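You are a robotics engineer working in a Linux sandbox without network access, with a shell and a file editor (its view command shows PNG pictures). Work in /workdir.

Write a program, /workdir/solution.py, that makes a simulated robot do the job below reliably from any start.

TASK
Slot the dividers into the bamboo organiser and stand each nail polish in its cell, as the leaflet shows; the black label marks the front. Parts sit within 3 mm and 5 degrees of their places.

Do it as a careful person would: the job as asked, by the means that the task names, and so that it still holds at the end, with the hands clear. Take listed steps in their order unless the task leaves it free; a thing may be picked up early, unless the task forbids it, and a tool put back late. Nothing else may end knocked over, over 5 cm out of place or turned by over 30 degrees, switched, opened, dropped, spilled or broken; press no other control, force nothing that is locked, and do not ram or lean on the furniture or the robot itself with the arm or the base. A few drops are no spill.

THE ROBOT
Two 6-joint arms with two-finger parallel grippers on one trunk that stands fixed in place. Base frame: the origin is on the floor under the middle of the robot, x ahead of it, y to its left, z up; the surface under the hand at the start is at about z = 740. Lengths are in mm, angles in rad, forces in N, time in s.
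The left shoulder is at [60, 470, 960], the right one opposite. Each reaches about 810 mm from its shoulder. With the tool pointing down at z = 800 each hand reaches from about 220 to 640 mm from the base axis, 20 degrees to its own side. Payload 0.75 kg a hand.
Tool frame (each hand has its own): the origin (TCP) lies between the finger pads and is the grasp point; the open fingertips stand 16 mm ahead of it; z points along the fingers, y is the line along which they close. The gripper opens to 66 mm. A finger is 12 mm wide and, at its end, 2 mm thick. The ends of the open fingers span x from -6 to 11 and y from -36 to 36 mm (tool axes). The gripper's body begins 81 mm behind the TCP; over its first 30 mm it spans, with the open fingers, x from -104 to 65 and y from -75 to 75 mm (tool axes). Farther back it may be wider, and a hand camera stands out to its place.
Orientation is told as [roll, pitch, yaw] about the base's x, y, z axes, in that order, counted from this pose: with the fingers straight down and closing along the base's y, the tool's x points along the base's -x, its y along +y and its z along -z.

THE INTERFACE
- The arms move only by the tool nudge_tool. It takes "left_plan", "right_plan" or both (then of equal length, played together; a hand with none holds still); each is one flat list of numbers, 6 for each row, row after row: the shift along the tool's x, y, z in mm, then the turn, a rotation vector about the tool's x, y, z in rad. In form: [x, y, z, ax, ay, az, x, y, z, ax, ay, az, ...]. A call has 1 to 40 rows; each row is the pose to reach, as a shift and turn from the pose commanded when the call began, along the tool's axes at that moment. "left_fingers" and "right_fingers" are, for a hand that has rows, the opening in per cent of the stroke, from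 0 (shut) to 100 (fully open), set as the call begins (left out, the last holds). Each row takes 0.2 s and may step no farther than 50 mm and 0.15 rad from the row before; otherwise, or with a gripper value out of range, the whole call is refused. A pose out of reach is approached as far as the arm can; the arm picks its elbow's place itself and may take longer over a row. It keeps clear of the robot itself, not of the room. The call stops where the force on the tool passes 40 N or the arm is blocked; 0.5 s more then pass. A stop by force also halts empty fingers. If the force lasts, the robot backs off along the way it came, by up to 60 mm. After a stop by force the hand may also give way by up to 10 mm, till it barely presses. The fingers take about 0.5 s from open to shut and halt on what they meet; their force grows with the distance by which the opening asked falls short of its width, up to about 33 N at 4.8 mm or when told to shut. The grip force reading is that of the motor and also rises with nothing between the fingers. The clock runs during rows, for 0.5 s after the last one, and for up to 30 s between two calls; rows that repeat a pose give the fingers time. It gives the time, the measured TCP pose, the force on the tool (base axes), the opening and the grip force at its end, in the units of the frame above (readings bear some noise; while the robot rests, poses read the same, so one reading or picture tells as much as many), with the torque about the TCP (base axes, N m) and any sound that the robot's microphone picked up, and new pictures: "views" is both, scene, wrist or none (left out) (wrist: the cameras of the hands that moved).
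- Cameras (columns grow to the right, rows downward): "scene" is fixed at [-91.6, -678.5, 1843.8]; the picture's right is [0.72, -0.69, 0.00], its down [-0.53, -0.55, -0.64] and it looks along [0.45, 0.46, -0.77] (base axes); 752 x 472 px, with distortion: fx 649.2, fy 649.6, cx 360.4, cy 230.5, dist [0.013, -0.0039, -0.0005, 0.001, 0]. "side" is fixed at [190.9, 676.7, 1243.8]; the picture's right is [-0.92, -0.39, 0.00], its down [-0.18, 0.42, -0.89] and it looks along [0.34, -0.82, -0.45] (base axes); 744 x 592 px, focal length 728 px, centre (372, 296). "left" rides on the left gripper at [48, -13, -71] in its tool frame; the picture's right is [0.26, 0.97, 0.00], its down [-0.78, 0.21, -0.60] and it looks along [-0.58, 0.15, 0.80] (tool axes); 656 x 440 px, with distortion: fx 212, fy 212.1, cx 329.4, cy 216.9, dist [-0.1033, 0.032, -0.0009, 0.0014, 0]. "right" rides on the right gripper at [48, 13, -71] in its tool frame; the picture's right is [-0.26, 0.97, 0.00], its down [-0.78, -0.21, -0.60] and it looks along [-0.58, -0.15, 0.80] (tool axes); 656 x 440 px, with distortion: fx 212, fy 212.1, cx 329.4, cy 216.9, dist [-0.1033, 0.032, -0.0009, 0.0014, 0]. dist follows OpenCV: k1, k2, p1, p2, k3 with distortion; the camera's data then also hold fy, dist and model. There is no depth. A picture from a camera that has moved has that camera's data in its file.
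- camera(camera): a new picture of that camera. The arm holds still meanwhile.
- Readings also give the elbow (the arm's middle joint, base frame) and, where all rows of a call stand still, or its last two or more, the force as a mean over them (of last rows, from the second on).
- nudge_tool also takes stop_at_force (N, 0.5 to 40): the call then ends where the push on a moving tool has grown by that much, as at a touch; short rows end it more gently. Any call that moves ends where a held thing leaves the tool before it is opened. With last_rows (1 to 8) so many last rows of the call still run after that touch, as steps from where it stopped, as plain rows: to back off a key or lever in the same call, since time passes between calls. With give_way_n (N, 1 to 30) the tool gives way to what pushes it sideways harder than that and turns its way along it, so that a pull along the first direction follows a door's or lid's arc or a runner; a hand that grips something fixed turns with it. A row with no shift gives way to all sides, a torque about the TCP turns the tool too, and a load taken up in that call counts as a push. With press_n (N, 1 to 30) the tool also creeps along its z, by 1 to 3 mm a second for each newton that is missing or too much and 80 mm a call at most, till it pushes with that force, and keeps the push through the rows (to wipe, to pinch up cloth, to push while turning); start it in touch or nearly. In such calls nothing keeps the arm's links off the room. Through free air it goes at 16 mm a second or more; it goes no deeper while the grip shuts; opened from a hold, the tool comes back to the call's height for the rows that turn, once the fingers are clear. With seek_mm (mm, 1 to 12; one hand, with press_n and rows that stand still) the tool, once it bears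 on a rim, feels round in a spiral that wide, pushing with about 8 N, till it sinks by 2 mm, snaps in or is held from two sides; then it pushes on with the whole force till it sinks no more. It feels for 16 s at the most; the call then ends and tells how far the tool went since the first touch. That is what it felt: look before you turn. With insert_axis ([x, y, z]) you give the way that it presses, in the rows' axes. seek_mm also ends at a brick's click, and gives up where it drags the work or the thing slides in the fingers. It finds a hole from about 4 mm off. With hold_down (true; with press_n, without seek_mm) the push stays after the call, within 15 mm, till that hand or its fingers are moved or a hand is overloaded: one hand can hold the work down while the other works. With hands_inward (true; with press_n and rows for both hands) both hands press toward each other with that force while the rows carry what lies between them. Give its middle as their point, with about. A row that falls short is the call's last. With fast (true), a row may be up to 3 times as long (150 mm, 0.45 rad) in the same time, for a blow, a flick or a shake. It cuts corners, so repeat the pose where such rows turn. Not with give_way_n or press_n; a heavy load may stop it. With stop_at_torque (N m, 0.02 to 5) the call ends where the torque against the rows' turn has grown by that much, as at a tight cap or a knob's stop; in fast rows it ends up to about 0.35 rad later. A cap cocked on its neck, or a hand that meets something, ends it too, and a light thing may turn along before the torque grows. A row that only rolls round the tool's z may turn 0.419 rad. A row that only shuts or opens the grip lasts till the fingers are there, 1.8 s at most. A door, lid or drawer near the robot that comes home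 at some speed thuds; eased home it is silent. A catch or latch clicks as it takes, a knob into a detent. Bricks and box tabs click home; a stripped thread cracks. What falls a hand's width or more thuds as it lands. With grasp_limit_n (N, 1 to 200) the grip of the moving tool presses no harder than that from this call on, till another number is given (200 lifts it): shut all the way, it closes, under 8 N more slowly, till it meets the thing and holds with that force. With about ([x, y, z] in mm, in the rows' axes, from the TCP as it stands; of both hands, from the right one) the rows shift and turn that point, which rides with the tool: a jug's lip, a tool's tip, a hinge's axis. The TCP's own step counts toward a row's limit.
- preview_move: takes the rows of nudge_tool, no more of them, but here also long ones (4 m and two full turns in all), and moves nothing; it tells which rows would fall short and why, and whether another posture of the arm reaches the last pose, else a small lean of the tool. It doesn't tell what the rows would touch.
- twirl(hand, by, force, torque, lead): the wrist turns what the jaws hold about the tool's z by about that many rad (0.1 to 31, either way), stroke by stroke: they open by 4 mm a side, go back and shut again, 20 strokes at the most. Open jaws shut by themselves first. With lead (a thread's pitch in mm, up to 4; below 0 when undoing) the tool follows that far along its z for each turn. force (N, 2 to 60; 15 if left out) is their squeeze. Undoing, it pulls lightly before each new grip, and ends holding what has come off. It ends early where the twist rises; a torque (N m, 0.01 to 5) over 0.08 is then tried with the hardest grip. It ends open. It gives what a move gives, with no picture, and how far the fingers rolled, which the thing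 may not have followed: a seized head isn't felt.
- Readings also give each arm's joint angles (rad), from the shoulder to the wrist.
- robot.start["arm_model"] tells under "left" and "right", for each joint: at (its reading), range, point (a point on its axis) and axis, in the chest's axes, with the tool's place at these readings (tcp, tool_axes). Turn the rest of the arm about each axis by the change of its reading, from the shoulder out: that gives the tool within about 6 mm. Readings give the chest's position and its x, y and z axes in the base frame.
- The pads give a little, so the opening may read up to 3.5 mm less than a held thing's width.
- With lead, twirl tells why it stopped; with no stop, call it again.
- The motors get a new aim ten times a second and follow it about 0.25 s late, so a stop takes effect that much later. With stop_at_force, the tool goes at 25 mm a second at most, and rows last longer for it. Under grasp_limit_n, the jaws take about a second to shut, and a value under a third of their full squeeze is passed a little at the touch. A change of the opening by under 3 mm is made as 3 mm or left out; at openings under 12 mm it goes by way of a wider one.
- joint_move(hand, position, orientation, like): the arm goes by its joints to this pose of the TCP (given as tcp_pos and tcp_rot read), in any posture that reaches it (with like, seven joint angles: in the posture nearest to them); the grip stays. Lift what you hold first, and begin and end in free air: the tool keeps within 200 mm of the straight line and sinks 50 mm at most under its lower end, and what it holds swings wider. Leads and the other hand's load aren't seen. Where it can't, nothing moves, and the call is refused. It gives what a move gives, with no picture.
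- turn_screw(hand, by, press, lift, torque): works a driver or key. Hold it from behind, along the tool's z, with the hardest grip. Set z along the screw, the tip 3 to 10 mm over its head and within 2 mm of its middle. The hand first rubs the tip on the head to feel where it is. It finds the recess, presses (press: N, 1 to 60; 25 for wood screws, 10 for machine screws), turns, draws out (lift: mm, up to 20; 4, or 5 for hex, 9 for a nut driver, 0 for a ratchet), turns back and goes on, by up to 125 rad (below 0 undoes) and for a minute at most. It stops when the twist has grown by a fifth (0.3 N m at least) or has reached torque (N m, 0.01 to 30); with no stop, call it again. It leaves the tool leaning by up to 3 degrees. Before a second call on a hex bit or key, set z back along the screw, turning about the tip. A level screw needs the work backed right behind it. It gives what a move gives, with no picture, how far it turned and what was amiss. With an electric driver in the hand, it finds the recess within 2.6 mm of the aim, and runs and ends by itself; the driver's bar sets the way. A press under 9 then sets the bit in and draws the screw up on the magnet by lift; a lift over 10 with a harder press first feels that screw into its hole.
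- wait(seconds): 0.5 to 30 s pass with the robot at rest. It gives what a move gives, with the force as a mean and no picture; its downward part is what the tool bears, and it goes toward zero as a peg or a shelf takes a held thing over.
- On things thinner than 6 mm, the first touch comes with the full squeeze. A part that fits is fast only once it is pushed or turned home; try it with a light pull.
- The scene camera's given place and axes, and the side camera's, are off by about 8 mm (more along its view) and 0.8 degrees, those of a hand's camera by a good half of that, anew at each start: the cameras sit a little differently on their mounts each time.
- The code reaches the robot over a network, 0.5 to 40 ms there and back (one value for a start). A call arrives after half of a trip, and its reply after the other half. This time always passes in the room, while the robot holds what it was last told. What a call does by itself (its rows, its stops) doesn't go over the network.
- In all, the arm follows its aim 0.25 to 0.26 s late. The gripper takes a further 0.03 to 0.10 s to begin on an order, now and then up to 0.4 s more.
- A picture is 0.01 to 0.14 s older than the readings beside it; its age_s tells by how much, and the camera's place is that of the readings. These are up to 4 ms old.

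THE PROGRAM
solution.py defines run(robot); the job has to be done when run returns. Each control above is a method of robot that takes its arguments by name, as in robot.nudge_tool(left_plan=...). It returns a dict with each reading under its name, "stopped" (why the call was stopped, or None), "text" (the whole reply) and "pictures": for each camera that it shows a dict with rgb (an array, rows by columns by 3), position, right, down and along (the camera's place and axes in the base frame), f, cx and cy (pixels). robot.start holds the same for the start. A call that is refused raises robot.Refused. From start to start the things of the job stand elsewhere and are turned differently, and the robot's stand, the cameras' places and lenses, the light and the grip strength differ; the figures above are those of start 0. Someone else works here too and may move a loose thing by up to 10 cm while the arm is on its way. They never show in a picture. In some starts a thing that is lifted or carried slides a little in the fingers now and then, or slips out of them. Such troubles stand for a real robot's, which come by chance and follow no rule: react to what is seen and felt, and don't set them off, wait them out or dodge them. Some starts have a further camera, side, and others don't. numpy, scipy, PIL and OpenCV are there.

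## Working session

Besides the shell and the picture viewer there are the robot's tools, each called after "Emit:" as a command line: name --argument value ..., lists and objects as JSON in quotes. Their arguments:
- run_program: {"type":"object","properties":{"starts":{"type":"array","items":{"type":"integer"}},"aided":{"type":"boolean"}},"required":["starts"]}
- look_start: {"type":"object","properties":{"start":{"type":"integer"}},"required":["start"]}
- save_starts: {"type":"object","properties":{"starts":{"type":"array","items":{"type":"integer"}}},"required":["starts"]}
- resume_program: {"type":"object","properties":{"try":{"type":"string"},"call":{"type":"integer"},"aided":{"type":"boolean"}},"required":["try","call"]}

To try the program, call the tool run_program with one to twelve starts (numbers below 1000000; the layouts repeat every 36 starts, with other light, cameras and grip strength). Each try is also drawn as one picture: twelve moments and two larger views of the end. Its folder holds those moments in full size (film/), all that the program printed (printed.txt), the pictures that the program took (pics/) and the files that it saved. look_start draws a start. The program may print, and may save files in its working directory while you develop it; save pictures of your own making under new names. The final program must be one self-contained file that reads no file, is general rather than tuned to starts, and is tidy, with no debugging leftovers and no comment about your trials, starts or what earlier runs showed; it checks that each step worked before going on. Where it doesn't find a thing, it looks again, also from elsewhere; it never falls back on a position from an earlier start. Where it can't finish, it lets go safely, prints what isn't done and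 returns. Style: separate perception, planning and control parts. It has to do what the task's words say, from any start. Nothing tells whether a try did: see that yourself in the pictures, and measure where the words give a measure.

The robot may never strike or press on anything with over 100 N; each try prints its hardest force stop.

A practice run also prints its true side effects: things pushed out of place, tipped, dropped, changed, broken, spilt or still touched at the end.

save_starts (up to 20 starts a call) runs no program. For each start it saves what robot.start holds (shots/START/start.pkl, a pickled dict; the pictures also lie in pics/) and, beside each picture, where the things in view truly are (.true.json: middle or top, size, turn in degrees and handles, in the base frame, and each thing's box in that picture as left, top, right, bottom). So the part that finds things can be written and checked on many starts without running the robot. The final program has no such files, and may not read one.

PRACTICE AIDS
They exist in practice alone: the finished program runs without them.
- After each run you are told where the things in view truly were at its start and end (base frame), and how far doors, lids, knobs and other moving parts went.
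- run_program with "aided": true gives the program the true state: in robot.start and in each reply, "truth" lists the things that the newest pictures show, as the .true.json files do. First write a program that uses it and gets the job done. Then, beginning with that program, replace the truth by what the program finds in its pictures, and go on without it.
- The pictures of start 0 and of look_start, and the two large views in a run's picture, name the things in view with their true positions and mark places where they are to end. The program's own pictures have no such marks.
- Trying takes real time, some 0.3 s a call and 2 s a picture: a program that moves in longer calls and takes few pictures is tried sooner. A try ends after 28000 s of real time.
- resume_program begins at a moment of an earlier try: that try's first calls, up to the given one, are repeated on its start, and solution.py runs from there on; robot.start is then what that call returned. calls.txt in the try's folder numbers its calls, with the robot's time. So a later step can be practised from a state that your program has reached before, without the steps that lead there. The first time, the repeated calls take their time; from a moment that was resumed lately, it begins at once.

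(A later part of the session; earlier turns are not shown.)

```bash
cd /workdir && wc -l src/* && cat src/80_worker.py
```

```text
     7 src/00_head.py
   219 src/10_geometry.py
   241 src/20_models.py
   321 src/30_vision.py
   103 src/40_estimate.py
   310 src/50_scene.py
   274 src/60_planning.py
   141 src/65_places.py
   211 src/70_control.py
   250 src/80_worker.py
   330 src/90_job.py
  2407 total
# --------------------------------------------------------------------------------------------------
# Control, part 2: looking for things, reaching for them, taking them and setting them down.
# The left hand handles the dividers and the right hand the bottles; the free hand's camera watches.
# --------------------------------------------------------------------------------------------------

SAFE_HEIGHT = TABLE + 130
HELD_DIVIDER, HELD_BOTTLE = spread((1.5, 0.3, 1.2), (0.7, 0.7, 0.3)), spread((2, 2, 1.5), (1.5, 1.5, 0))


def hand_for(name):
    return "right" if name in CELLS else "left"


def other_hand(side):
    return "right" if side == "left" else "left"


class Worker:
    def __init__(self, robot):
        self.scene = Scene(robot.start)
        self.body = Body(robot, self.scene)
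        self.tray, self.failed_grips = None, {name: [] for name in PARTS}

    # Looking

    def observe(self, cameras, names):
        """Takes a picture with each camera and refines the named things; gives those that were seen."""
        views = self.body.look(cameras)
        return {name for view in views for name in names if self.scene.track(view, name)}

    def go_to_lookout(self, lookout):
        free = [side for side in SIDES if not self.scene.held(side)]
        self.travel({side: lookout_pose(side, *lookout) for side in free}, dict.fromkeys(free, FULL_OPENING))

    def search(self, names):
        """Looks from one lookout after another until each of the named things has been seen twice at one place."""
        scene, sightings = self.scene, dict.fromkeys(names, 0)
        for lookout in LOOKOUTS + LOW_LOOKOUTS:
            self.go_to_lookout(lookout)
            for side, view in zip(SIDES, self.body.look(SIDES)):
                for name in names:
                    if sightings[name] and scene.track(view, name):
                        sightings[name] += 1
                    elif sightings[name] < 2 and (name == "organiser" or side == hand_for(name)) and scene.find(view, name):
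                        sightings[name] = 1
            if min(sightings.values()) >= 2:
                return
        raise Trouble("not found: " + ", ".join(title(name) for name in names if sightings[name] < 2))

    def tour(self, side, stations):
        """Yields a picture from each pose of one hand, while the other keeps out of the way."""
        for tool in stations:
            self.travel({side: tool, other_hand(side): lookout_pose(other_hand(side), *LOOKOUTS[-1])}, {side: FULL_OPENING})
            view, = self.body.look([side])
            self.scene.locate([view], "organiser")
            self.scene.track(view, "rack")
            yield view

    def seek(self, name):
        """Looks for a lost part, round where it was last and then from afar, until three pictures agree on its pose."""
        scene, side, suspected, sightings = self.scene, hand_for(name), [], 0
        for holder in ("organiser", "rack"):
            scene.loosen(holder, level_spread(4, 1))
        last = scene.pose(name)
        point = np.r_[apply(last, middle_of(name))[:2], TABLE + 25]
        for afar, radius in zip((False, False, True, False, False), (300, 500, 1200, 1200, 1200)):
            stations = [] if afar else viewpoints(scene.chains[side], point)
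            if len(stations) < 2:
                stations = [lookout_pose(side, *lookout) for lookout in LOOKOUTS]
            views = []
            for view in self.tour(side, stations):
                seen = sightings > 0 and scene.track(view, name)
                if seen is False:
                    scene.lose(name)
                    sightings, seen = 0, scene.find(view, name, suspected)
                sightings += bool(seen)
                if sightings == 3:
                    return
                views.append(view)
            suspected = scene.suspect(views, name, last, radius)
            point = apply(suspected[0][0], middle_of(name)) if suspected else point
        scene.lose(name)
        raise Trouble(f"{title(name)} is not to be found")

    def expect(self, cameras, name):
        """Makes sure where a thing is, and first what carries it. Its neighbours are brought up to date on the way."""
        scene, views = self.scene, self.body.look(cameras)
        holder = scene.parent(name) if name in PARTS else name
        if holder != "table" and scene.locate(views, holder) is False and scene.is_upright(name):
            self.search([holder])
        elif name in PARTS and scene.locate(views, name) is False:
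            raise Trouble(f"{title(name)} is not where it was")
        elif name in CELLS:
            for other in scene.others(name):
                if other in CELLS and distance(scene.pose(other), scene.pose(name), 0) < 120:
                    scene.locate(views, other)

    def see_held(self, side, views, shift, degrees):
        """Sees how a part lies in the fingers, in which it may have slid and pivoted by about so much."""
        scene, name = self.scene, self.scene.held(side)
        for size in ((shift, degrees), (10, 10), (10, 25)):
            scene.loosen(name, pivot_spread(scene.pose(f"{side} fingers", name), *size))
            if scene.locate(views, name):
                return
        raise Trouble(f"{title(name)} is not seen in the fingers")

    def watch(self, side, shift, degrees):
        """Looks from both hands at the organiser and at what this hand holds."""
        scene, before = self.scene, self.scene.pose("organiser")
        scene.loosen("organiser", level_spread(1.0, 0.3))
        views = self.body.look([other_hand(side), side])
        if not scene.locate(views, "organiser"):
            self.search(["organiser"])
        elif distance(before, scene.pose("organiser")) < 20:
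            return self.see_held(side, views, shift, degrees)
        raise Trouble("the organiser has been moved")

    def watcher(self, side, point, line=None):
        """The goal of the free hand for watching this one at work at a point."""
        other = other_hand(side)
        tool = watching_pose(self.scene.chains[other], point, line)
        return {other: lookout_pose(other, *LOOKOUTS[-1]) if tool is None else tool}

    def outlines(self, but=None):
        """What is covered of the table, the organiser aside."""
        loose = [name for name in self.scene.others(but) if name in PARTS and self.scene.parent(name) == "table"]
        return [self.tray] + [self.scene.outline(name) for name in ["rack"] + loose]

    # Moving

    def raised(self, side, place, rise):
        """The pose lifted, and leant away from the shoulder by as little as keeps it within reach."""
        chain, goal = self.scene.chains[side], shifted(place, Z * rise)
        axis = turn(Z, heading(chain, goal[:3, 3])) @ -Y
        leant = (pose(goal[:3, 3], turn(axis, angle) @ goal[:3, :3]) for angle in np.radians(np.arange(0, 40)))
        return next((place for place in leant if chain.overreach(place) < 0), goal)

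    def lift(self, sides, rise, **options):
        self.body.move({side: self.raised(side, self.body.tool(side), rise) for side in sides}, **options)

    def safe_height(self, side, goal, clear):
        """The tool's height at which what it holds stays this far over the table as it turns on its way to a goal."""
        scene, name = self.scene, self.scene.held(side)
        if not name:
            return SAFE_HEIGHT
        points = apply(scene.pose(name, f"{side} tool"), scene.shapes[name].surface())
        way = scene.chains[side].line(self.body.tool(side), goal, 60)
        return TABLE + clear - min((points @ tool[2, :3]).min() for tool in way)

    def travel(self, goals, openings=None, clear=FLOOR + BOTTLE_LIFT):
        """Takes hands to poses by way of a safe height."""
        routes = {}
        for side, goal in goals.items():
            start, height = self.body.tool(side), self.safe_height(side, goal, clear)
            far = np.linalg.norm(gap(start, goal)[[0, 1, 3, 4, 5]] * (1, 1, 100, 100, 100)) > 15
            routes[side] = [self.raised(side, place, height - place[2, 3]) for place in (start, goal)
                            if far and place[2, 3] < height - 3] + [goal]
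        self.body.move(routes, openings=openings)

    def reach_for(self, name, plan, watcher):
        """Brings open fingers down round a thing, following it if it is moved. The plan gives each hand's grip."""
        scene, body = self.scene, self.body
        for _ in range(4):
            before, grips = scene.pose(name), plan()
            self.travel({**watcher, **{side: self.raised(side, backed(grip.tool, 65), 0) for side, grip in grips.items()}},
                        {**dict.fromkeys(watcher, FULL_OPENING), **{side: grip.opening for side, grip in grips.items()}})
            for heights in ((28,), (10, 0)):
                self.expect(list(grips), name)
                goals = {side: scene.pose(name) @ inverse(before) @ grip.tool for side, grip in grips.items()}
                astray = any(distance(body.tool(side), goal) > 150 for side, goal in goals.items())
                if astray or distance(before, scene.pose(name)) > 15:
                    break
                body.descend(goals, heights)
            else:
                return grips
        raise Trouble(f"{title(name)} does not stay where it is seen")

    def close_on(self, name, grips):
        """Shuts the fingers and makes sure that they hold something as wide as was planned."""
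        for side, grip in grips.items():
            if grip.rise:
                self.lift([side], grip.rise, step=5, free=False)
        self.body.fingers(dict.fromkeys(grips, 0))
        if not all(max(grip.width - 6, 1.5) < self.scene.opening[side] < grip.width + 3 for side, grip in grips.items()):
            raise Trouble(f"{title(name)} is not in the fingers")

    def take(self, name):
        """Takes hold of a part. If that fails, the part has to be looked for anew."""
        scene, side, tried = self.scene, hand_for(name), []

        def plan():
            grip = plan_grip(scene, scene.chains[side], name, self.failed_grips[name])
            if grip is None:
                raise Trouble(f"{title(name)} is out of reach")
            tried.append(grip.tool)
            return {side: grip}

        goal = scene.pose("organiser") @ PARTS[name]
        points = [np.r_[place[:2, 3], TABLE + RIM + 15] for place in (goal, scene.pose(name))]
        nearest = min(points, key=lambda point: abs(point[1] - scene.chains[other_hand(side)].shoulder[1]))
        try:
            self.close_on(name, self.reach_for(name, plan, self.watcher(side, nearest, goal[:3, 0] if name in SLOTS else None)))
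        except Trouble:
            scene.lose(name)
            self.failed_grips[name] += tried[-1:]
            raise
        scene.pinch(side, name, HELD_BOTTLE if name in CELLS else HELD_DIVIDER)

    def set_down(self, side):
        """Sets the held part down where it can be taken better."""
        scene, body, name = self.scene, self.body, self.scene.held(side)
        for _ in range(3):
            rest = plan_rest(scene, side, self.outlines(name) + [scene.outline("organiser")])
            if rest is None:
                raise Trouble(f"there is no place to set {title(name)} down")
            tool, point = rest @ scene.pose(f"{side} tool", name), apply(rest, middle_of(name))
            watcher = self.watcher(side, point + Z * 40, None if name in CELLS else rest[:3, 0])
            self.travel({side: self.raised(side, tool, 45), **watcher})
            views = body.look([other_hand(side), side])
            for holder in ("organiser", "rack"):
                scene.locate(views, holder)
            self.see_held(side, views, 6, 5)
            if distance(tool, rest @ scene.pose(f"{side} tool", name)) < 25:
                break
        tool = rest @ scene.pose(f"{side} tool", name)
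        body.move({side: shifted(tool, Z * 12)}, step=10)
        body.move({side: shifted(tool, Z * -3)}, step=4, free=False)
        own_axes = adjoint(pose(rotation=rest[:3, :3].T))
        scene.place(name, scene.support(name, rest), rest, own_axes @ spread((4, 4, 1), (1, 1, 1.5)) @ own_axes.T)
        self.let_go(side, scene.opening[side] + 16)

    def let_go(self, side, opening, rise=75):
        self.body.fingers({side: opening})
        self.body.move({side: self.raised(side, backed(self.body.tool(side), rise), 0)}, step=15)

    def recover(self):
        """Lets go of whatever is not carried, and lifts both hands clear."""
        body, scene = self.body, self.scene
        shut = [side for side in SIDES if body.shut[side] and not scene.held(side)]
        if shut:
            body.fingers({side: scene.opening[side] + 14 for side in shut})
        for side, arm in body.arms.items():
            rise = SAFE_HEIGHT - arm.tool[2, 3]
            if rise > 15 and arm.solve(self.raised(side, arm.tool, rise)) is not None:
                self.lift([side], rise, step=15, free=False)
            if arm.flipped or arm.tool[2, 3] < SAFE_HEIGHT - 30:
                body.draw_back(side)
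        for side, arm in body.arms.items():
            if arm.flipped or not arm.in_step:
                body.get_in_step(side)
```

```bash
cd /workdir && cat src/90_job.py
```

```text
# --------------------------------------------------------------------------------------------------
# Control, part 3: the job, step by step. A step starts from what the scene holds, checks its result
# and raises Trouble if that is amiss; the hands are then made safe and the step is tried again.
# --------------------------------------------------------------------------------------------------

TRIES, TRIES_PER_HOLD = 12, 4
INSET, SLOPE = 3.0, 16.0
TOLERANCE, CENTRING = 2.5, 1.7


class Job(Worker):
    def __init__(self, robot):
        super().__init__(robot)
        self.home, self.undone, self.pushed, self.tries_with_hold = None, list(PARTS), set(), 0

    # The organiser

    def survey(self):
        """Finds all things, and by its label the organiser's front."""
        scene = self.scene
        self.search(["organiser", "rack", *CELLS])
        feet = np.array([scene.pose(colour)[:2, 3] for colour in CELLS])
        self.tray = rectangle(pose((*(feet.max(0) + feet.min(0)) / 2, 0)), np.ptp(feet, axis=0) / 2 + 41)
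        for lookout in LOOKOUTS[2:]:
            self.go_to_lookout(lookout)
            votes = sum(scene.label_side(view) for view in self.body.look(SIDES) if scene.locate([view], "organiser"))
            if votes < 0:
                scene.place("organiser", "table", scene.pose("organiser") @ HALF_TURN, level_spread(5, 2))
            if votes:
                return
        raise Trouble("the organiser's label is not seen")

    def slide_map(self):
        return SlideMap(self.scene.chains, self.scene.pose("organiser"), self.outlines())

    def slide(self, goal):
        """Takes the organiser by its side walls and slides it over the table."""
        body, scene = self.body, self.scene

        def route():
            path = self.slide_map().path(goal)
            holds, count = plan_wall_grips(scene.chains, path)
            if count < 2:
                raise Trouble("there is no free way for the organiser")
            place = scene.pose("organiser")
            return path[:count], {side: Grip(place @ hold, WALL_OPENING, WALL + RIB) for side, hold in holds.items()}

        for _ in range(4):
            if distance(scene.pose("organiser"), goal) < 10:
                return
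            grips = self.reach_for("organiser", lambda: route()[1], {})
            path = route()[0]
            self.close_on("organiser", grips)
            holds = {side: scene.pose(f"{side} tool", "organiser") for side in SIDES}
            places = [blend(a, b, part) for a, b in zip([scene.pose("organiser"), *path[1:]], path[1:]) for part in (0.5, 1)]
            try:
                body.follow({side: [place @ holds[side] for place in places] for side in SIDES}, free=False, rest=2)
            finally:
                moved = blend(*[body.tool(side) @ inverse(holds[side]) for side in SIDES], 0.5)
                scene.place("organiser", "table", flat_pose(*moved[:2, 3], path[0][2, 3], yaw_of(moved)), level_spread(5, 2))
            body.fingers(dict.fromkeys(SIDES, WALL_OPENING))
            self.lift(SIDES, 70)
            self.expect(SIDES, "organiser")
        raise Trouble("the organiser does not slide to where it is wanted")

    def prepare(self, stages):
        """Slides the organiser to where the first of these stages can be done, unless it stands well."""
        if stage_efforts(self.scene.chains, self.scene.pose("organiser"), stages[0]).max() > MOST_EFFORT:
            goal = self.slide_map().workplace(stages)
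            if goal is None:
                raise Trouble("there is no place for the organiser within reach")
            self.slide(goal)

    def hold(self, name, stages):
        """Has a part in hand, first of all if it lies on the organiser. A hold with which too many tries fail is given up."""
        if self.scene.held(hand_for(name)) != name:
            if self.scene.parent(name) != "organiser" or self.scene.is_upright(name):
                self.prepare(stages)
            self.take(name)
            self.tries_with_hold = 0
        self.tries_with_hold += 1
        if self.tries_with_hold > TRIES_PER_HOLD:
            self.take_anew(name)

    def take_anew(self, name):
        self.set_down(hand_for(name))
        raise Trouble(f"{title(name)} cannot be brought to its place as it is held")

    # Dividers. Their slot is given in the organiser's frame, with its x pointing away from the shoulder.

    def misfit(self, name, slot):
        """A divider's two bottom corners in its slot's frame: how far along it, sideways and over the rim they are."""
        ends = np.outer((-1, 1), X * DIVIDER_HALF[DIVIDER_KINDS[name]])
        place = nearest_half_turn(self.scene.pose(name, "organiser"), slot)
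        return (apply(inverse(slot) @ place, ends - Z * DIVIDER_HEIGHT) - ends).T

    def is_in_grooves(self, name):
        along, aside, above = self.misfit(name, SLOTS[name])
        return self.scene.is_upright(name) and np.abs(along).max() < 10 and np.abs(aside).max() < 4 and above.max() < -5

    def entry(self, name, slot, inset, near, far):
        """The tool's pose that holds the divider at its slot: so far from the near wall, its ends this high."""
        divider = self.scene.pose("organiser") @ slot @ entry_pose(DIVIDER_KINDS[name], inset, near, far)
        return divider @ self.scene.pose("left tool", name)

    def is_well_held(self, name, slot):
        """Whether the divider can go all the way into its slot as it lies in the fingers."""
        tools = np.array([self.entry(name, slot, INSET, 0, SLOPE), self.entry(name, slot, 0, -DIVIDER_HEIGHT, -DIVIDER_HEIGHT)])
        return (serves(DIVIDER_KINDS[name], self.scene.pose("left tool", name))
                and strain(self.scene.chains["left"], tools, 0, slack=6).max() <= 0)

    def hover(self, name, slot):
        """Brings the held divider over its slot, near end low, and sees how it lies in the fingers."""
        scene, place = self.scene, self.scene.pose("organiser") @ slot
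        for _ in range(4):
            if not self.is_well_held(name, slot):
                self.take_anew(name)
            above = self.entry(name, slot, INSET, 24, 24 + SLOPE)
            self.travel({"left": self.raised("left", above, 10), **self.watcher("left", place[:3, 3] + Z * 15, place[:3, 0])},
                        clear=RIM + 35)
            self.body.move({"left": self.raised("left", above, 0)}, step=8)
            self.watch("left", 6, 4)
            if (np.abs(self.misfit(name, slot) - [(INSET, INSET), (0, 0), (24, 24 + SLOPE)]).max() < 8
                    and serves(DIVIDER_KINDS[name], scene.pose("left tool", name))):
                return
        raise Trouble(f"{title(name)} does not come over its slot")

    def feel_in(self, name, start, end, way, swing, swings, offset=0.0):
        """Moves the held divider while swinging one of its ends from side to side, so that this finds its groove."""
        arm, corner = self.body.arms["left"], X * way * DIVIDER_HALF[DIVIDER_KINDS[name]] - Z * DIVIDER_HEIGHT
        held, goals = self.scene.pose(name, "left tool"), []
        for part in np.linspace(0, 1, 6 * swings + 1)[1:]:
            tool = blend(start, end, part)
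            point, anchor = apply(tool @ held, [corner, corner * (-1, 1, 1)])
            goals.append(arm.swung(tool, anchor, point, way * offset + swing * np.sin(swings * np.pi * part)))
        self.body.follow({"left": goals}, free=False)

    def enter_near_groove(self, name, slot):
        """Sets the near end into its groove and draws it against the wall."""
        for height in (12, 4):
            tool = self.entry(name, slot, INSET, height, height + SLOPE)
            corner = apply(tool @ self.scene.pose(name, "left tool"), (-DIVIDER_HALF[DIVIDER_KINDS[name]], 0, -DIVIDER_HEIGHT))
            tool = self.body.arms["left"].eased(tool, corner)
            self.body.move({"left": tool}, step=6)
        inside, along = shifted(tool, -12 * Z), (self.scene.pose("organiser") @ slot)[:3, 0]
        self.feel_in(name, tool, inside, -1, 3.0, 3)
        self.feel_in(name, inside, shifted(inside, -4 * Z - (INSET + 2.5) * along), -1, 1.5, 2)
        self.watch("left", 0.7, 3)
        if self.misfit(name, slot)[2, 0] > -3:
            raise Trouble(f"{title(name)} does not find its first groove")

    def enter_far_groove(self, name, slot):
        """Lowers the far end, the near one staying against the wall, and goes on lower while it is not seen to be in."""
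        near, far = np.minimum(self.misfit(name, slot)[2], (-7, 4))
        start = self.entry(name, slot, -1.5, near, far)
        self.body.move({"left": start}, step=5, free=False)
        for depth in (10, 14, 18):
            end = self.entry(name, slot, -4, min(near, 3 - depth), min(far - 6, -depth))
            self.feel_in(name, start, end, 1, 3.0, 5, -self.misfit(name, slot)[1, 1])
            self.watch("left", 0.7, 3)
            start, (near, far) = self.body.tool("left"), self.misfit(name, slot)[2]
            if max(near, far) < -2.5:
                return
            if not -22 < near < -3:
                break
        raise Trouble(f"{title(name)} does not find its second groove")

    def push_home(self, name, slot):
        """Levels the divider in its grooves and pushes it down, the harder the more it sticks; then lets go."""
        body, scene = self.body, self.scene
        depth, floor = min(self.misfit(name, slot)[2].min(), -12), -DIVIDER_HEIGHT
        body.move({"left": [self.entry(name, slot, -1, z, z) for z in (depth, floor - 4)]}, step=6, free=False)
        for beyond in (12, 22):
            if self.misfit(name, slot)[2].mean() > floor + 1:
                body.move({"left": self.raised("left", self.entry(name, slot, -1, floor, floor), -beyond)}, step=6, free=False)
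        between_walls = shifted(scene.pose(name, "organiser"), -self.misfit(name, slot)[0].mean() * slot[:3, 0])
        scene.put(name, "organiser", between_walls, spread((0.6, 0.4, 3), (0.3, 1.5, 0.2)))
        scene.loosen("organiser", level_spread(1.5, 0.5))
        self.let_go("left", DIVIDER_OPENING)

    def fit_divider(self, name):
        """Puts a divider in. One that sticks in its grooves is pushed once more, and after that drawn out again."""
        scene = self.scene
        if name in scene.lost:
            self.seek(name)
        started = not scene.held("left") and self.is_in_grooves(name)
        if started and self.check(name):
            return
        self.hold(name, ["long", "short", "bottles"][DIVIDER_KINDS[name] == "short":])
        slot = inverse(scene.pose("organiser")) @ facing_away(scene.chains["left"], scene.pose("organiser") @ SLOTS[name])
        if started and name not in self.pushed:
            self.pushed.add(name)
        else:
            self.pushed.discard(name)
            if self.body.tool("left")[2, 3] < TABLE + RIM + 40:
                self.lift(["left"], DIVIDER_LIFT, step=15)
            self.hover(name, slot)
            self.enter_near_groove(name, slot)
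            self.enter_far_groove(name, slot)
        self.push_home(name, slot)
        if not self.check(name):
            raise Trouble(f"{title(name)} does not go all the way down")

    # Bottles

    def put_bottle(self, colour):
        """Lowers the held bottle into the middle of its cell and lets go."""
        body, scene = self.body, self.scene
        turned = plan_turn(scene, scene.chains["right"], colour)
        if turned is None:
            self.take_anew(colour)

        def tool_at(height):
            return scene.pose("organiser") @ CELLS[colour] @ pose(Z * height) @ turned @ scene.pose("right tool", colour)

        watcher = self.watcher("right", apply(scene.pose("organiser") @ CELLS[colour], Z * (RIM + 9)))
        self.travel({"right": self.raised("right", tool_at(BOTTLE_LIFT), 0), **watcher})
        self.expect(["left"], "organiser")
        self.travel({"right": tool_at(RIM + 22)})
        body.move({"right": tool_at(RIM + 12)}, step=10)
        self.watch("right", 5, 3)
        if distance(body.tool("right"), tool_at(RIM + 12), 60) > 12:
            raise Trouble(f"{title(colour)} is not over its cell")
        for heights in [(RIM - 3, 22, 11, 2.5)] + [(16, 9, 2.5)] * 4:
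            body.descend({"right": tool_at(0)}, heights, scene.pose(colour, "right tool")[:3, 3])
            foot = scene.pose(colour, "organiser")[:2, 3]
            if np.linalg.norm(foot - CELLS[colour][:2, 3]) < 1.1:
                break
        scene.put(colour, "organiser", flat_pose(*foot, FLOOR, yaw_of(turned)), spread((2, 2, 0.3), (0.5, 0.5, 0)))
        self.let_go("right", BOTTLE_RELEASE)

    def stand_bottle(self, colour):
        if colour in self.scene.lost:
            self.seek(colour)
        if not self.scene.held("right") and self.error(colour) < 10 and self.check(colour):
            return
        self.hold(colour, ["bottles"])
        self.put_bottle(colour)
        if not self.check(colour):
            raise Trouble(f"{title(colour)} is not in the middle of its cell")

    # Checks

    def error(self, name):
        """How far a part is from its place. For a divider in its grooves that is how high it still stands."""
        if name in CELLS:
            return distance(self.scene.pose(name, "organiser"), CELLS[name], 0) if self.scene.is_upright(name) else np.inf
        return self.misfit(name, SLOTS[name])[2].max() + DIVIDER_HEIGHT if self.is_in_grooves(name) else np.inf

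    def check(self, name):
        """Whether both hands' cameras see a part well within the tolerance of its place."""
        if name not in self.observe([other_hand(hand_for(name)), hand_for(name)], ["organiser", name]):
            self.scene.lose(name)
            raise Trouble(f"{title(name)} is not seen at its place")
        good = self.error(name) < (CENTRING if name in CELLS else TOLERANCE)
        if good and name in SLOTS:
            self.scene.put(name, "organiser", SLOTS[name], spread((0.3, 0.2, 0.1), 0.1))
        return good

    def inspect(self, names):
        """Looks at the organiser from three sides; gives those of the parts that are not seen at their places."""
        scene, side, seen = self.scene, hand_for(names[0]), set()
        for name in names:
            scene.loosen(name, spread((2, 2, 0), 0) if name in CELLS else spread((0, 0, 1.5), (0, 0.5, 0)))
        for view in self.tour(side, viewpoints(scene.chains[side], apply(scene.pose("organiser"), Z * RIM))):
            seen |= {name for name in names if scene.track(view, name)}
        amiss = [name for name in names if name not in seen or self.error(name) > TOLERANCE]
        for name in names:
            if name in SLOTS and name not in amiss:
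                scene.put(name, "organiser", SLOTS[name], spread((0.3, 0.2, 0.1), 0.1))
        return amiss

    # The whole job

    def attempt(self, step, *arguments, tries=TRIES):
        for count in range(1, tries + 1):
            try:
                self.recover()
                return step(*arguments)
            except Trouble:
                if count == tries:
                    raise

    def slide_home(self):
        try:
            self.attempt(self.slide, self.home, tries=4)
        except Trouble as trouble:
            print("The organiser is not back where it stood:", trouble)

    def put_all(self, step, names, last=False):
        """Puts parts in, after the last ones slides the organiser home, and mends what an inspection then shows."""
        amiss = names
        for _ in range(3):
            for name in amiss:
                self.attempt(step, name)
                self.undone.remove(name)
            if last:
                self.slide_home()
            amiss = self.attempt(self.inspect, names)
            self.undone += amiss
            if not amiss:
                return
        raise Trouble("not all parts stay in their places")

    def do(self):
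        self.attempt(self.survey, tries=3)
        self.home = self.scene.pose("organiser")
        self.put_all(self.fit_divider, list(SLOTS))
        self.put_all(self.stand_bottle, list(CELLS), last=True)

    def withdraw(self):
        """Sets down what is still held, puts an unfinished organiser back if its way is known, and takes both hands away."""
        for side in SIDES:
            if self.scene.held(side):
                self.set_down(side)
        if self.undone and self.home is not None and not self.scene.lost:
            self.slide_home()
        self.go_to_lookout(LOOKOUTS[-1])


def run(robot):
    job = Job(robot)
    try:
        job.do()
    except Trouble as trouble:
        print(f"Stopped: {trouble}. Not in place:", ", ".join(map(title, job.undone)) or "nothing that is known")
    try:
        job.attempt(job.withdraw, tries=3)
    except Trouble as trouble:
        print("The hands could not be taken clear:", trouble)
```

```bash
cd /workdir && cat src/60_planning.py
```

```text
# --------------------------------------------------------------------------------------------------
# Planning, part 1: grips. A part is best taken so that it can go straight to its place. One that has
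# fallen is taken as it can be, and set down where it can be taken better.
# --------------------------------------------------------------------------------------------------

Grip = collections.namedtuple("Grip", "tool opening width rise", defaults=[0.0])

TILTS = np.radians([10, 15, 20, 25, 30, 34, 38, 42])
DIVIDER_TILTS = TILTS[:6]
TURNS = np.array([flat_pose(0, 0, 0, angle) for angle in np.radians(np.arange(0, 360, 10))])
TURNING_COSTS = 30 * np.minimum(np.abs(wrap(np.radians(np.arange(0, 360, 10)))), 0.5)
EASY_REACH, DETOUR = 18.0, 90.0
DIVIDER_LIFT, BOTTLE_LIFT = 62.0, BOTTLE_HEIGHT + 20
STAND_FRONT, STAND_TOP = 188.0, 845.0
HAND_CORNERS = np.array([(x, side * y, z) for x, y, z in ((67, 28, -71), (40, 75, -81), (-40, 75, -81), (-115, 25, -95))
                         for side in (-1, 1)], float)
WALL_OPENING, DIVIDER_OPENING, SCOOP_OPENING, EDGE_OPENING, BOTTLE_OPENING, BOTTLE_RELEASE = 38.0, 19.0, 52.0, 56.0, 44.0, 32.0


def heading(chain, points):
    return np.arctan2(points[..., 1] - chain.shoulder[1], points[..., 0] - chain.shoulder[0])


def askew(chain, tools):
    """How far the tool is turned from facing away from the shoulder."""
    return np.abs(wrap(np.arctan2(-tools[..., 0, 1], tools[..., 1, 1]) - heading(chain, tools[..., :3, 3])))


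def tilt_of(held):
    """The tool's tilt when it holds an upright part at this pose in the part's frame."""
    return np.arctan2(-held[..., 2, 0], -held[..., 2, 2])


def backed(tool, way):
    """The tool drawn back, as nearly upward as can be without moving its fingers sideways."""
    return shifted(tool, way * unit(Z - tool[:3, 1] * tool[2, 1]))


def strain(chain, tools, lift, slack=0.0):
    """The overreach with the tool at these poses or lifted from them; infinite next to the robot's stand, less some slack."""
    lifted = tools + pose(Z * lift) - np.eye(4)
    corners = (tools[..., None, :3, :3] @ HAND_CORNERS[:, :, None])[..., 0] + tools[..., None, :3, 3]
    on_stand = ((corners[..., 0] < STAND_FRONT - slack) & (corners[..., 2] < STAND_TOP - slack)).any(-1)
    return np.where(on_stand, np.inf, np.maximum(chain.overreach(tools), chain.overreach(lifted)))


def effort(overreach, tilt=0.0):
    """A cost that prefers an upright tool and a bent arm."""
    return np.where(overreach > 0, np.inf, np.degrees(np.abs(tilt)) + 1.2 * np.maximum(overreach + EASY_REACH, 0))


def crowding(grip, obstacles):
    """A cost of how deep some points lie in the hand, with 3 mm to spare, as its fingers open or shut."""
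    local = apply(inverse(grip.tool), obstacles)
    boxes = hand_shape(grip.opening, grip.opening - (20 if grip.rise else grip.width - 12)).boxes
    local = local[(np.abs(local[:, 1]) < 81) & (np.abs(local[:, 0] + 26) < 100) & (local[:, 2] < 21)][:, None]
    depth = np.minimum(local - boxes[:, 0], boxes[:, 1] - local).min(-1).max(initial=-3) + 3
    return 5 * depth + 25 * max(depth - 4, 0) ** 2


def lowest_point(grip):
    """The height of the open fingers' lowest point, or of the hand's less some room to spare."""
    fingers = np.vstack([(hull + Y * grip.opening / 2) * (1, side, 1) for hull in FINGER_HULLS for side in (-1, 1)])
    return min(apply(grip.tool, fingers)[:, 2].min(), apply(grip.tool, HAND_CORNERS)[:, 2].min() - 20)


def cheapest(chain, options, obstacles, floor):
    """Of some (cost, grip) pairs, the best when crowding is counted in; its grip is None if none will do."""
    least, best = np.inf, None
    for cost, grip in sorted(options, key=lambda option: option[0]):
        if cost >= least:
            break
        if lowest_point(grip) > floor:
            cost += crowding(grip, obstacles)
            if cost < least and chain.is_easy(grip.tool):
                least, best = cost, grip
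    return least, best


def top_grip(along, tilt, depth):
    """The tool's pose for holding a top edge that runs along x, the fingers centred on a point of it."""
    return tool_pose((along + (5 + depth) * np.sin(tilt), 0, -depth), 0, tilt)


def best_hold(kind, tilt):
    """Dividers are held deep, and midway between two notches, so that the fingers end up inside cells."""
    return (0 if kind == "long" else -PITCH / 2), tilt, (15 if tilt < 0.48 else 10)


def serves(kind, held):
    """Whether a divider that is held so can go into its slot, the fingers passing those that it crosses."""
    tilt = tilt_of(held)
    along = np.abs(held[..., 0, 3] - (5 - held[..., 2, 3]) * np.sin(tilt))
    placed = along < PITCH + 5 if kind == "long" else np.abs(along - PITCH / 2) < 9
    return placed & (held[..., 1, 1] > 0.9) & (tilt > -0.05) & (tilt < 0.65)


def facing_away(chain, place):
    """A divider's pose or the same turned end for end, whichever points away from the shoulder."""
    return nearest_half_turn(place, flat_pose(0, 0, 0, heading(chain, place[:3, 3])))


def lies_flat(place):
    return abs(place[2, 1]) > 0.97


def pinching(place, slant):
    """For fingers that lean less than a divider by slant: the pose they are centred on, their opening and their rise.

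    They right the divider about its bottom edge as they shut. If it lies flat, one finger first goes under its top
    edge and raises that.
    """
    if lies_flat(place):
        return place @ pose(rotation=turn(X, -slant)) @ pose(np.sign(slant) * (SCOOP_OPENING / 2 - 11) * Y), SCOOP_OPENING, 29.0
    righted = place @ turn_about(-Z * DIVIDER_HEIGHT, X, -slant)
    return righted @ pose(-10 * np.sin(slant) * Y), DIVIDER_OPENING + 62 * abs(np.sin(slant)), 0.0


def face_grips(chain, kind, place, slot):
    """Grips on a divider's faces, with their costs."""
    end, holds, costs = DIVIDER_HALF[kind] - 9, [], []
    for along, tilt, depth in itertools.product(grid_lines(13 if kind == "long" else 11) / 2,
                                                (-0.26, 0, *DIVIDER_TILTS, 0.8), (10, 5) if lies_flat(place) else (15, 10, 5)):
        best_along, _, deepest = best_hold(kind, tilt)
        if depth <= deepest:
            pads = apply(top_grip(along, tilt, depth), PAD_MIDDLE)[0]
            along += np.clip(pads, -end, end) - pads
            holds.append(top_grip(along, tilt, depth))
            costs.append(abs(along - best_along) / 1.2 + 5 * (deepest - depth) + 200 * max(0.17 - tilt, 0))
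    holds, lean = np.array(holds), np.arctan2(place[2, 1], place[2, 2])
    in_slot = np.where(serves(kind, holds), strain(chain, slot @ holds, DIVIDER_LIFT), np.inf)
    for hand_lean, facing in itertools.product(np.radians([0, 15, 30, 45]), (np.eye(4), HALF_TURN)):
        if -0.13 < abs(lean) - hand_lean < (0.95 if lies_flat(place) else 0.6):
            slant = lean - np.copysign(hand_lean, lean)
            centre, opening, rise = pinching(place, slant)
            tools = centre @ facing @ holds
            here = strain(chain, tools, DIVIDER_LIFT)
            efforts = np.minimum(effort(np.maximum(here, in_slot), tilt_of(holds)), DETOUR + effort(here, tilt_of(holds)))
            for tool, cost in zip(tools, costs + efforts + 6 * askew(chain, tools) + 40 * abs(slant) + 20 * hand_lean):
                yield cost, Grip(tool, opening, DIVIDER_THICKNESS, rise)


def edge_grips(chain, kind, place):
    """Grips across the long edges of a divider that is nearer to flat than to upright, with their costs."""
    flat = place @ pose(-Z * DIVIDER_HEIGHT / 2, turn(X, -np.copysign(np.pi / 2, place[2, 1])))
    alongs = np.r_[grid_lines(3 if kind == "long" else 4), np.multiply((-1, 1), DIVIDER_HALF[kind] - 7)]
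    tilts = np.radians(np.arange(-24, 37, 12)) if flat[2, 2] > 0.7 else ()
    slope = np.arctan2(flat[2, 1], flat[2, 2])
    for slant, facing in itertools.product((0, 0.6 * slope), (np.eye(4), HALF_TURN)):
        centre = flat @ turn_about(-np.sign(slope) * Y * DIVIDER_HEIGHT / 2, X, -slant) @ facing
        for along, tilt, depth in itertools.product(alongs, tilts, (2.5, 3.5, 6.5)):
            tool = centre @ tool_pose((along, 0, 5 * abs(np.sin(tilt)) - depth), 0, tilt) @ pose((-3.5, 0, -15.6))
            cost = 4 * DETOUR + effort(strain(chain, tool, DIVIDER_LIFT), tilt) + abs(along) / 6 + 6 * askew(chain, tool)
            yield cost + 150 * abs(slant) + 60 / depth, Grip(tool, EDGE_OPENING, DIVIDER_HEIGHT)


def entry_pose(kind, inset, near, far):
    """A divider in its slot's frame: drawn back by inset from the near wall, its ends this high over the rim."""
    half = DIVIDER_HALF[kind]
    return pose((inset - half, 0, near), turn(Y, (near - far) / (2 * half))) @ pose((half, 0, DIVIDER_HEIGHT))


def cap_grip(tilt, yaw=0.0, cap=Z * CAP_MIDDLE):
    """The tool's pose with the pads on the middle of a bottle's cap."""
    return tool_pose(cap, yaw, tilt) @ pose(-PAD_MIDDLE)


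def cell_costs(chain, tools, obstacles):
    """The cost of standing a bottle in its cell with the tool at each of these poses."""
    costs = effort(strain(chain, tools, BOTTLE_LIFT)) + np.where(askew(chain, tools) < 1.2, 6 * askew(chain, tools), np.inf)
    for index in np.flatnonzero(np.isfinite(costs)):
        costs[index] += crowding(Grip(tools[index], BOTTLE_RELEASE, 2 * CAP_RADIUS), obstacles)
    return costs


def standing_grips(chain, place, cell, obstacles):
    """Grips on a standing bottle, with their costs; the best ones let it stand in its cell turned as it is now."""
    for tilt in (*TILTS[2:], 0.9, 1.05, 1.2):
        tools, in_cell = place @ TURNS @ cap_grip(tilt), cell_costs(chain, cell @ TURNS @ cap_grip(tilt), obstacles)
        costs = effort(strain(chain, tools, BOTTLE_LIFT), tilt) + 6 * askew(chain, tools)
        for index, (tool, cost) in enumerate(zip(tools, costs)):
            onward = (in_cell + np.roll(TURNING_COSTS, index)).min() if tilt <= TILTS[-1] else np.inf
            yield cost + min(onward, DETOUR), Grip(tool, BOTTLE_OPENING, 2 * CAP_RADIUS)


def lying_grips(chain, place):
    """Grips on a fallen bottle's cap, with their costs; the best ones let the hand stand it up and lean it least sideways."""
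    cap, axis = apply(place, Z * CAP_MIDDLE), place[:3, 2]
    for half_turns, tilt, roll in itertools.product((0, 1), np.radians(np.arange(-70, 71, 5)), np.linspace(-0.66, 0.66, 7)):
        tool = turn_about(cap, axis, roll) @ cap_grip(tilt, np.arctan2(axis[1], axis[0]) + half_turns * np.pi, cap)
        upright = tilt_of(inverse(place) @ tool)
        if abs(upright) < 2.1:
            cost = effort(strain(chain, tool, BOTTLE_LIFT), tilt / 2) + 6 * askew(chain, tool) + 40 * abs(upright - 0.2)
            cost += 60 * abs(roll) + DETOUR * (not -0.9 < upright < 1.3)
            yield cost, Grip(tool, BOTTLE_OPENING - 14 * abs(roll), 2 * CAP_RADIUS)


def plan_grip(scene, chain, name, failed):
    """The best grip on a part, however it stands or lies, shunning the tool poses that have failed; or None."""
    place, goal, obstacles = scene.pose(name), scene.pose("organiser") @ PARTS[name], scene.obstacles(name)
    if name in SLOTS:
        kind = DIVIDER_KINDS[name]
        options = [*face_grips(chain, kind, place, facing_away(chain, goal)), *edge_grips(chain, kind, place)]
    else:
        options = standing_grips(chain, place, goal, obstacles) if scene.is_upright(name) else lying_grips(chain, place)
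    options = [(cost + 50 * sum(distance(grip.tool, tool, 60) < 22 for tool in failed), grip)
               for cost, grip in options if np.isfinite(cost)]
    floor = min(TABLE + FLOOR + 1, apply(place, scene.shapes[name].surface())[:, 2].min() - 2.5)
    return cheapest(chain, options, obstacles, floor)[1]


def plan_turn(scene, chain, colour):
    """The turn with which the held bottle is best stood in its cell, or None if it is not held fit for that."""
    held = scene.pose("right tool", colour)
    costs = TURNING_COSTS + cell_costs(chain, scene.pose("organiser") @ CELLS[colour] @ TURNS @ held, scene.obstacles(colour))
    return TURNS[costs.argmin()] if costs.min() < DETOUR and -0.2 < tilt_of(held) < 0.95 else None


def clearance(places, half, outlines):
    """The gap between a rectangle at each of these poses and the nearest of some convex outlines or the stand."""
    local = np.c_[rectangle(np.eye(4), half), np.zeros(4), np.ones(4)]
    corners = (places[..., None, :2, :] @ local[:, :, None])[..., 0]
    gaps = [corners[..., 0].min(-1) - STAND_FRONT + 22]
    for outline in outlines:
        sides = unit(np.roll(outline, 1, 0) - outline)
        normals = np.broadcast_to(sides[:, ::-1] * (1, -1), places.shape[:-2] + outline.shape)
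        axes = np.concatenate([places[..., :2, :2], np.swapaxes(normals, -1, -2)], -1)
        own, other = corners @ axes, outline @ axes
        gaps.append(np.maximum(own.min(-2) - other.max(-2), other.min(-2) - own.max(-2)).max(-1))
    return np.min(gaps, axis=0)


def table_rests(chain, name, held, points, outlines):
    """Poses of a held part on free spots of the table, with their costs: upright, else lying, else as it hangs."""
    span = np.vstack(outlines)[:, 1]
    spots = np.array([flat_pose(x, y, TABLE, heading(chain, np.array([x, y])) + yaw) for x in range(280, 500, 35)
                      for y in np.arange(span.min() - 70, span.max() + 70, 35) for yaw in np.linspace(-1.2, 1.2, 7)])
    room = clearance(spots, (40 if name in CELLS else DIVIDER_HALF[DIVIDER_KINDS[name]], 40), outlines)
    spots, room = spots[room > 15], room[room > 15]
    steep = spots @ tool_pose(Z * 30, 0, DIVIDER_TILTS[-1])
    awkward = (strain(chain, steep, DIVIDER_LIFT) > 0) | ~np.array([chain.is_easy(tool) for tool in steep], bool)
    radius = np.linalg.norm(spots[:, :2, 3] - chain.shoulder[:2], axis=1)
    costs = np.abs(radius - 430) / 10 + np.maximum(50 - room, 0) / 2 + 45 * awkward
    tilts = {0.2: 3 * DETOUR, tilt_of(held): 0} if abs(held[2, 1]) < 0.5 else {0.0: 3 * DETOUR}
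    if name in CELLS:
        tilts[tilt_of(held) - np.copysign(np.pi / 2, tilt_of(held))] = 2 * DETOUR
    for tilt, extra in tilts.items():
        place = tool_pose((0, 0, 0), 0, tilt) @ inverse(held)
        place = shifted(place, -np.r_[apply(place, middle_of(name))[:2], apply(place, points)[:, 2].min()])
        yield from zip(costs + extra, spots @ place)


def rim_rests(organiser, held):
    """A divider held by its edges, laid flat along a wall of the organiser so that a finger can get under its top edge."""
    up = -np.sign(held[1, 2]) * Z
    for out in (X, Y, -X, -Y):
        top_edge = out * (np.abs(out[:2]) @ ORGANISER_HALF + (DIVIDER_HEIGHT - WALL - RIB) / 2 - 1)
        yield organiser @ pose(top_edge + Z * (RIM + DIVIDER_THICKNESS / 2), np.array([np.cross(up, out), up, out]).T)


def plan_rest(scene, side, outlines):
    """The pose at which to set the held part down, or None."""
    chain, name, width = scene.chains[side], scene.held(side), scene.opening[side]
    held, obstacles = scene.pose(f"{side} tool", name), scene.obstacles(name)
    fingertips = apply(held, [(3.5, way * width / 2, 14) for way in (-1, 1)])
    rests = list(table_rests(chain, name, held, np.vstack([scene.shapes[name].surface(), fingertips]), outlines))
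    for place in rim_rests(scene.pose("organiser"), held) if name in SLOTS and width > DIVIDER_HEIGHT / 2 else ():
        slot = facing_away(chain, scene.pose("organiser") @ SLOTS[name])
        retaking, _ = cheapest(chain, face_grips(chain, DIVIDER_KINDS[name], place, slot), obstacles, TABLE + FLOOR)
        rests.append((retaking / 2, place))
    tools = np.array([place @ held for _, place in rests]).reshape(-1, 4, 4)
    costs = [cost for cost, _ in rests] + effort(strain(chain, tools, DIVIDER_LIFT)) + 6 * askew(chain, tools)
    _, grip = cheapest(chain, [(cost, Grip(tool, width + 16, width)) for cost, tool in zip(costs, tools)], obstacles, TABLE - 3)
    return None if grip is None else grip.tool @ inverse(held)
```

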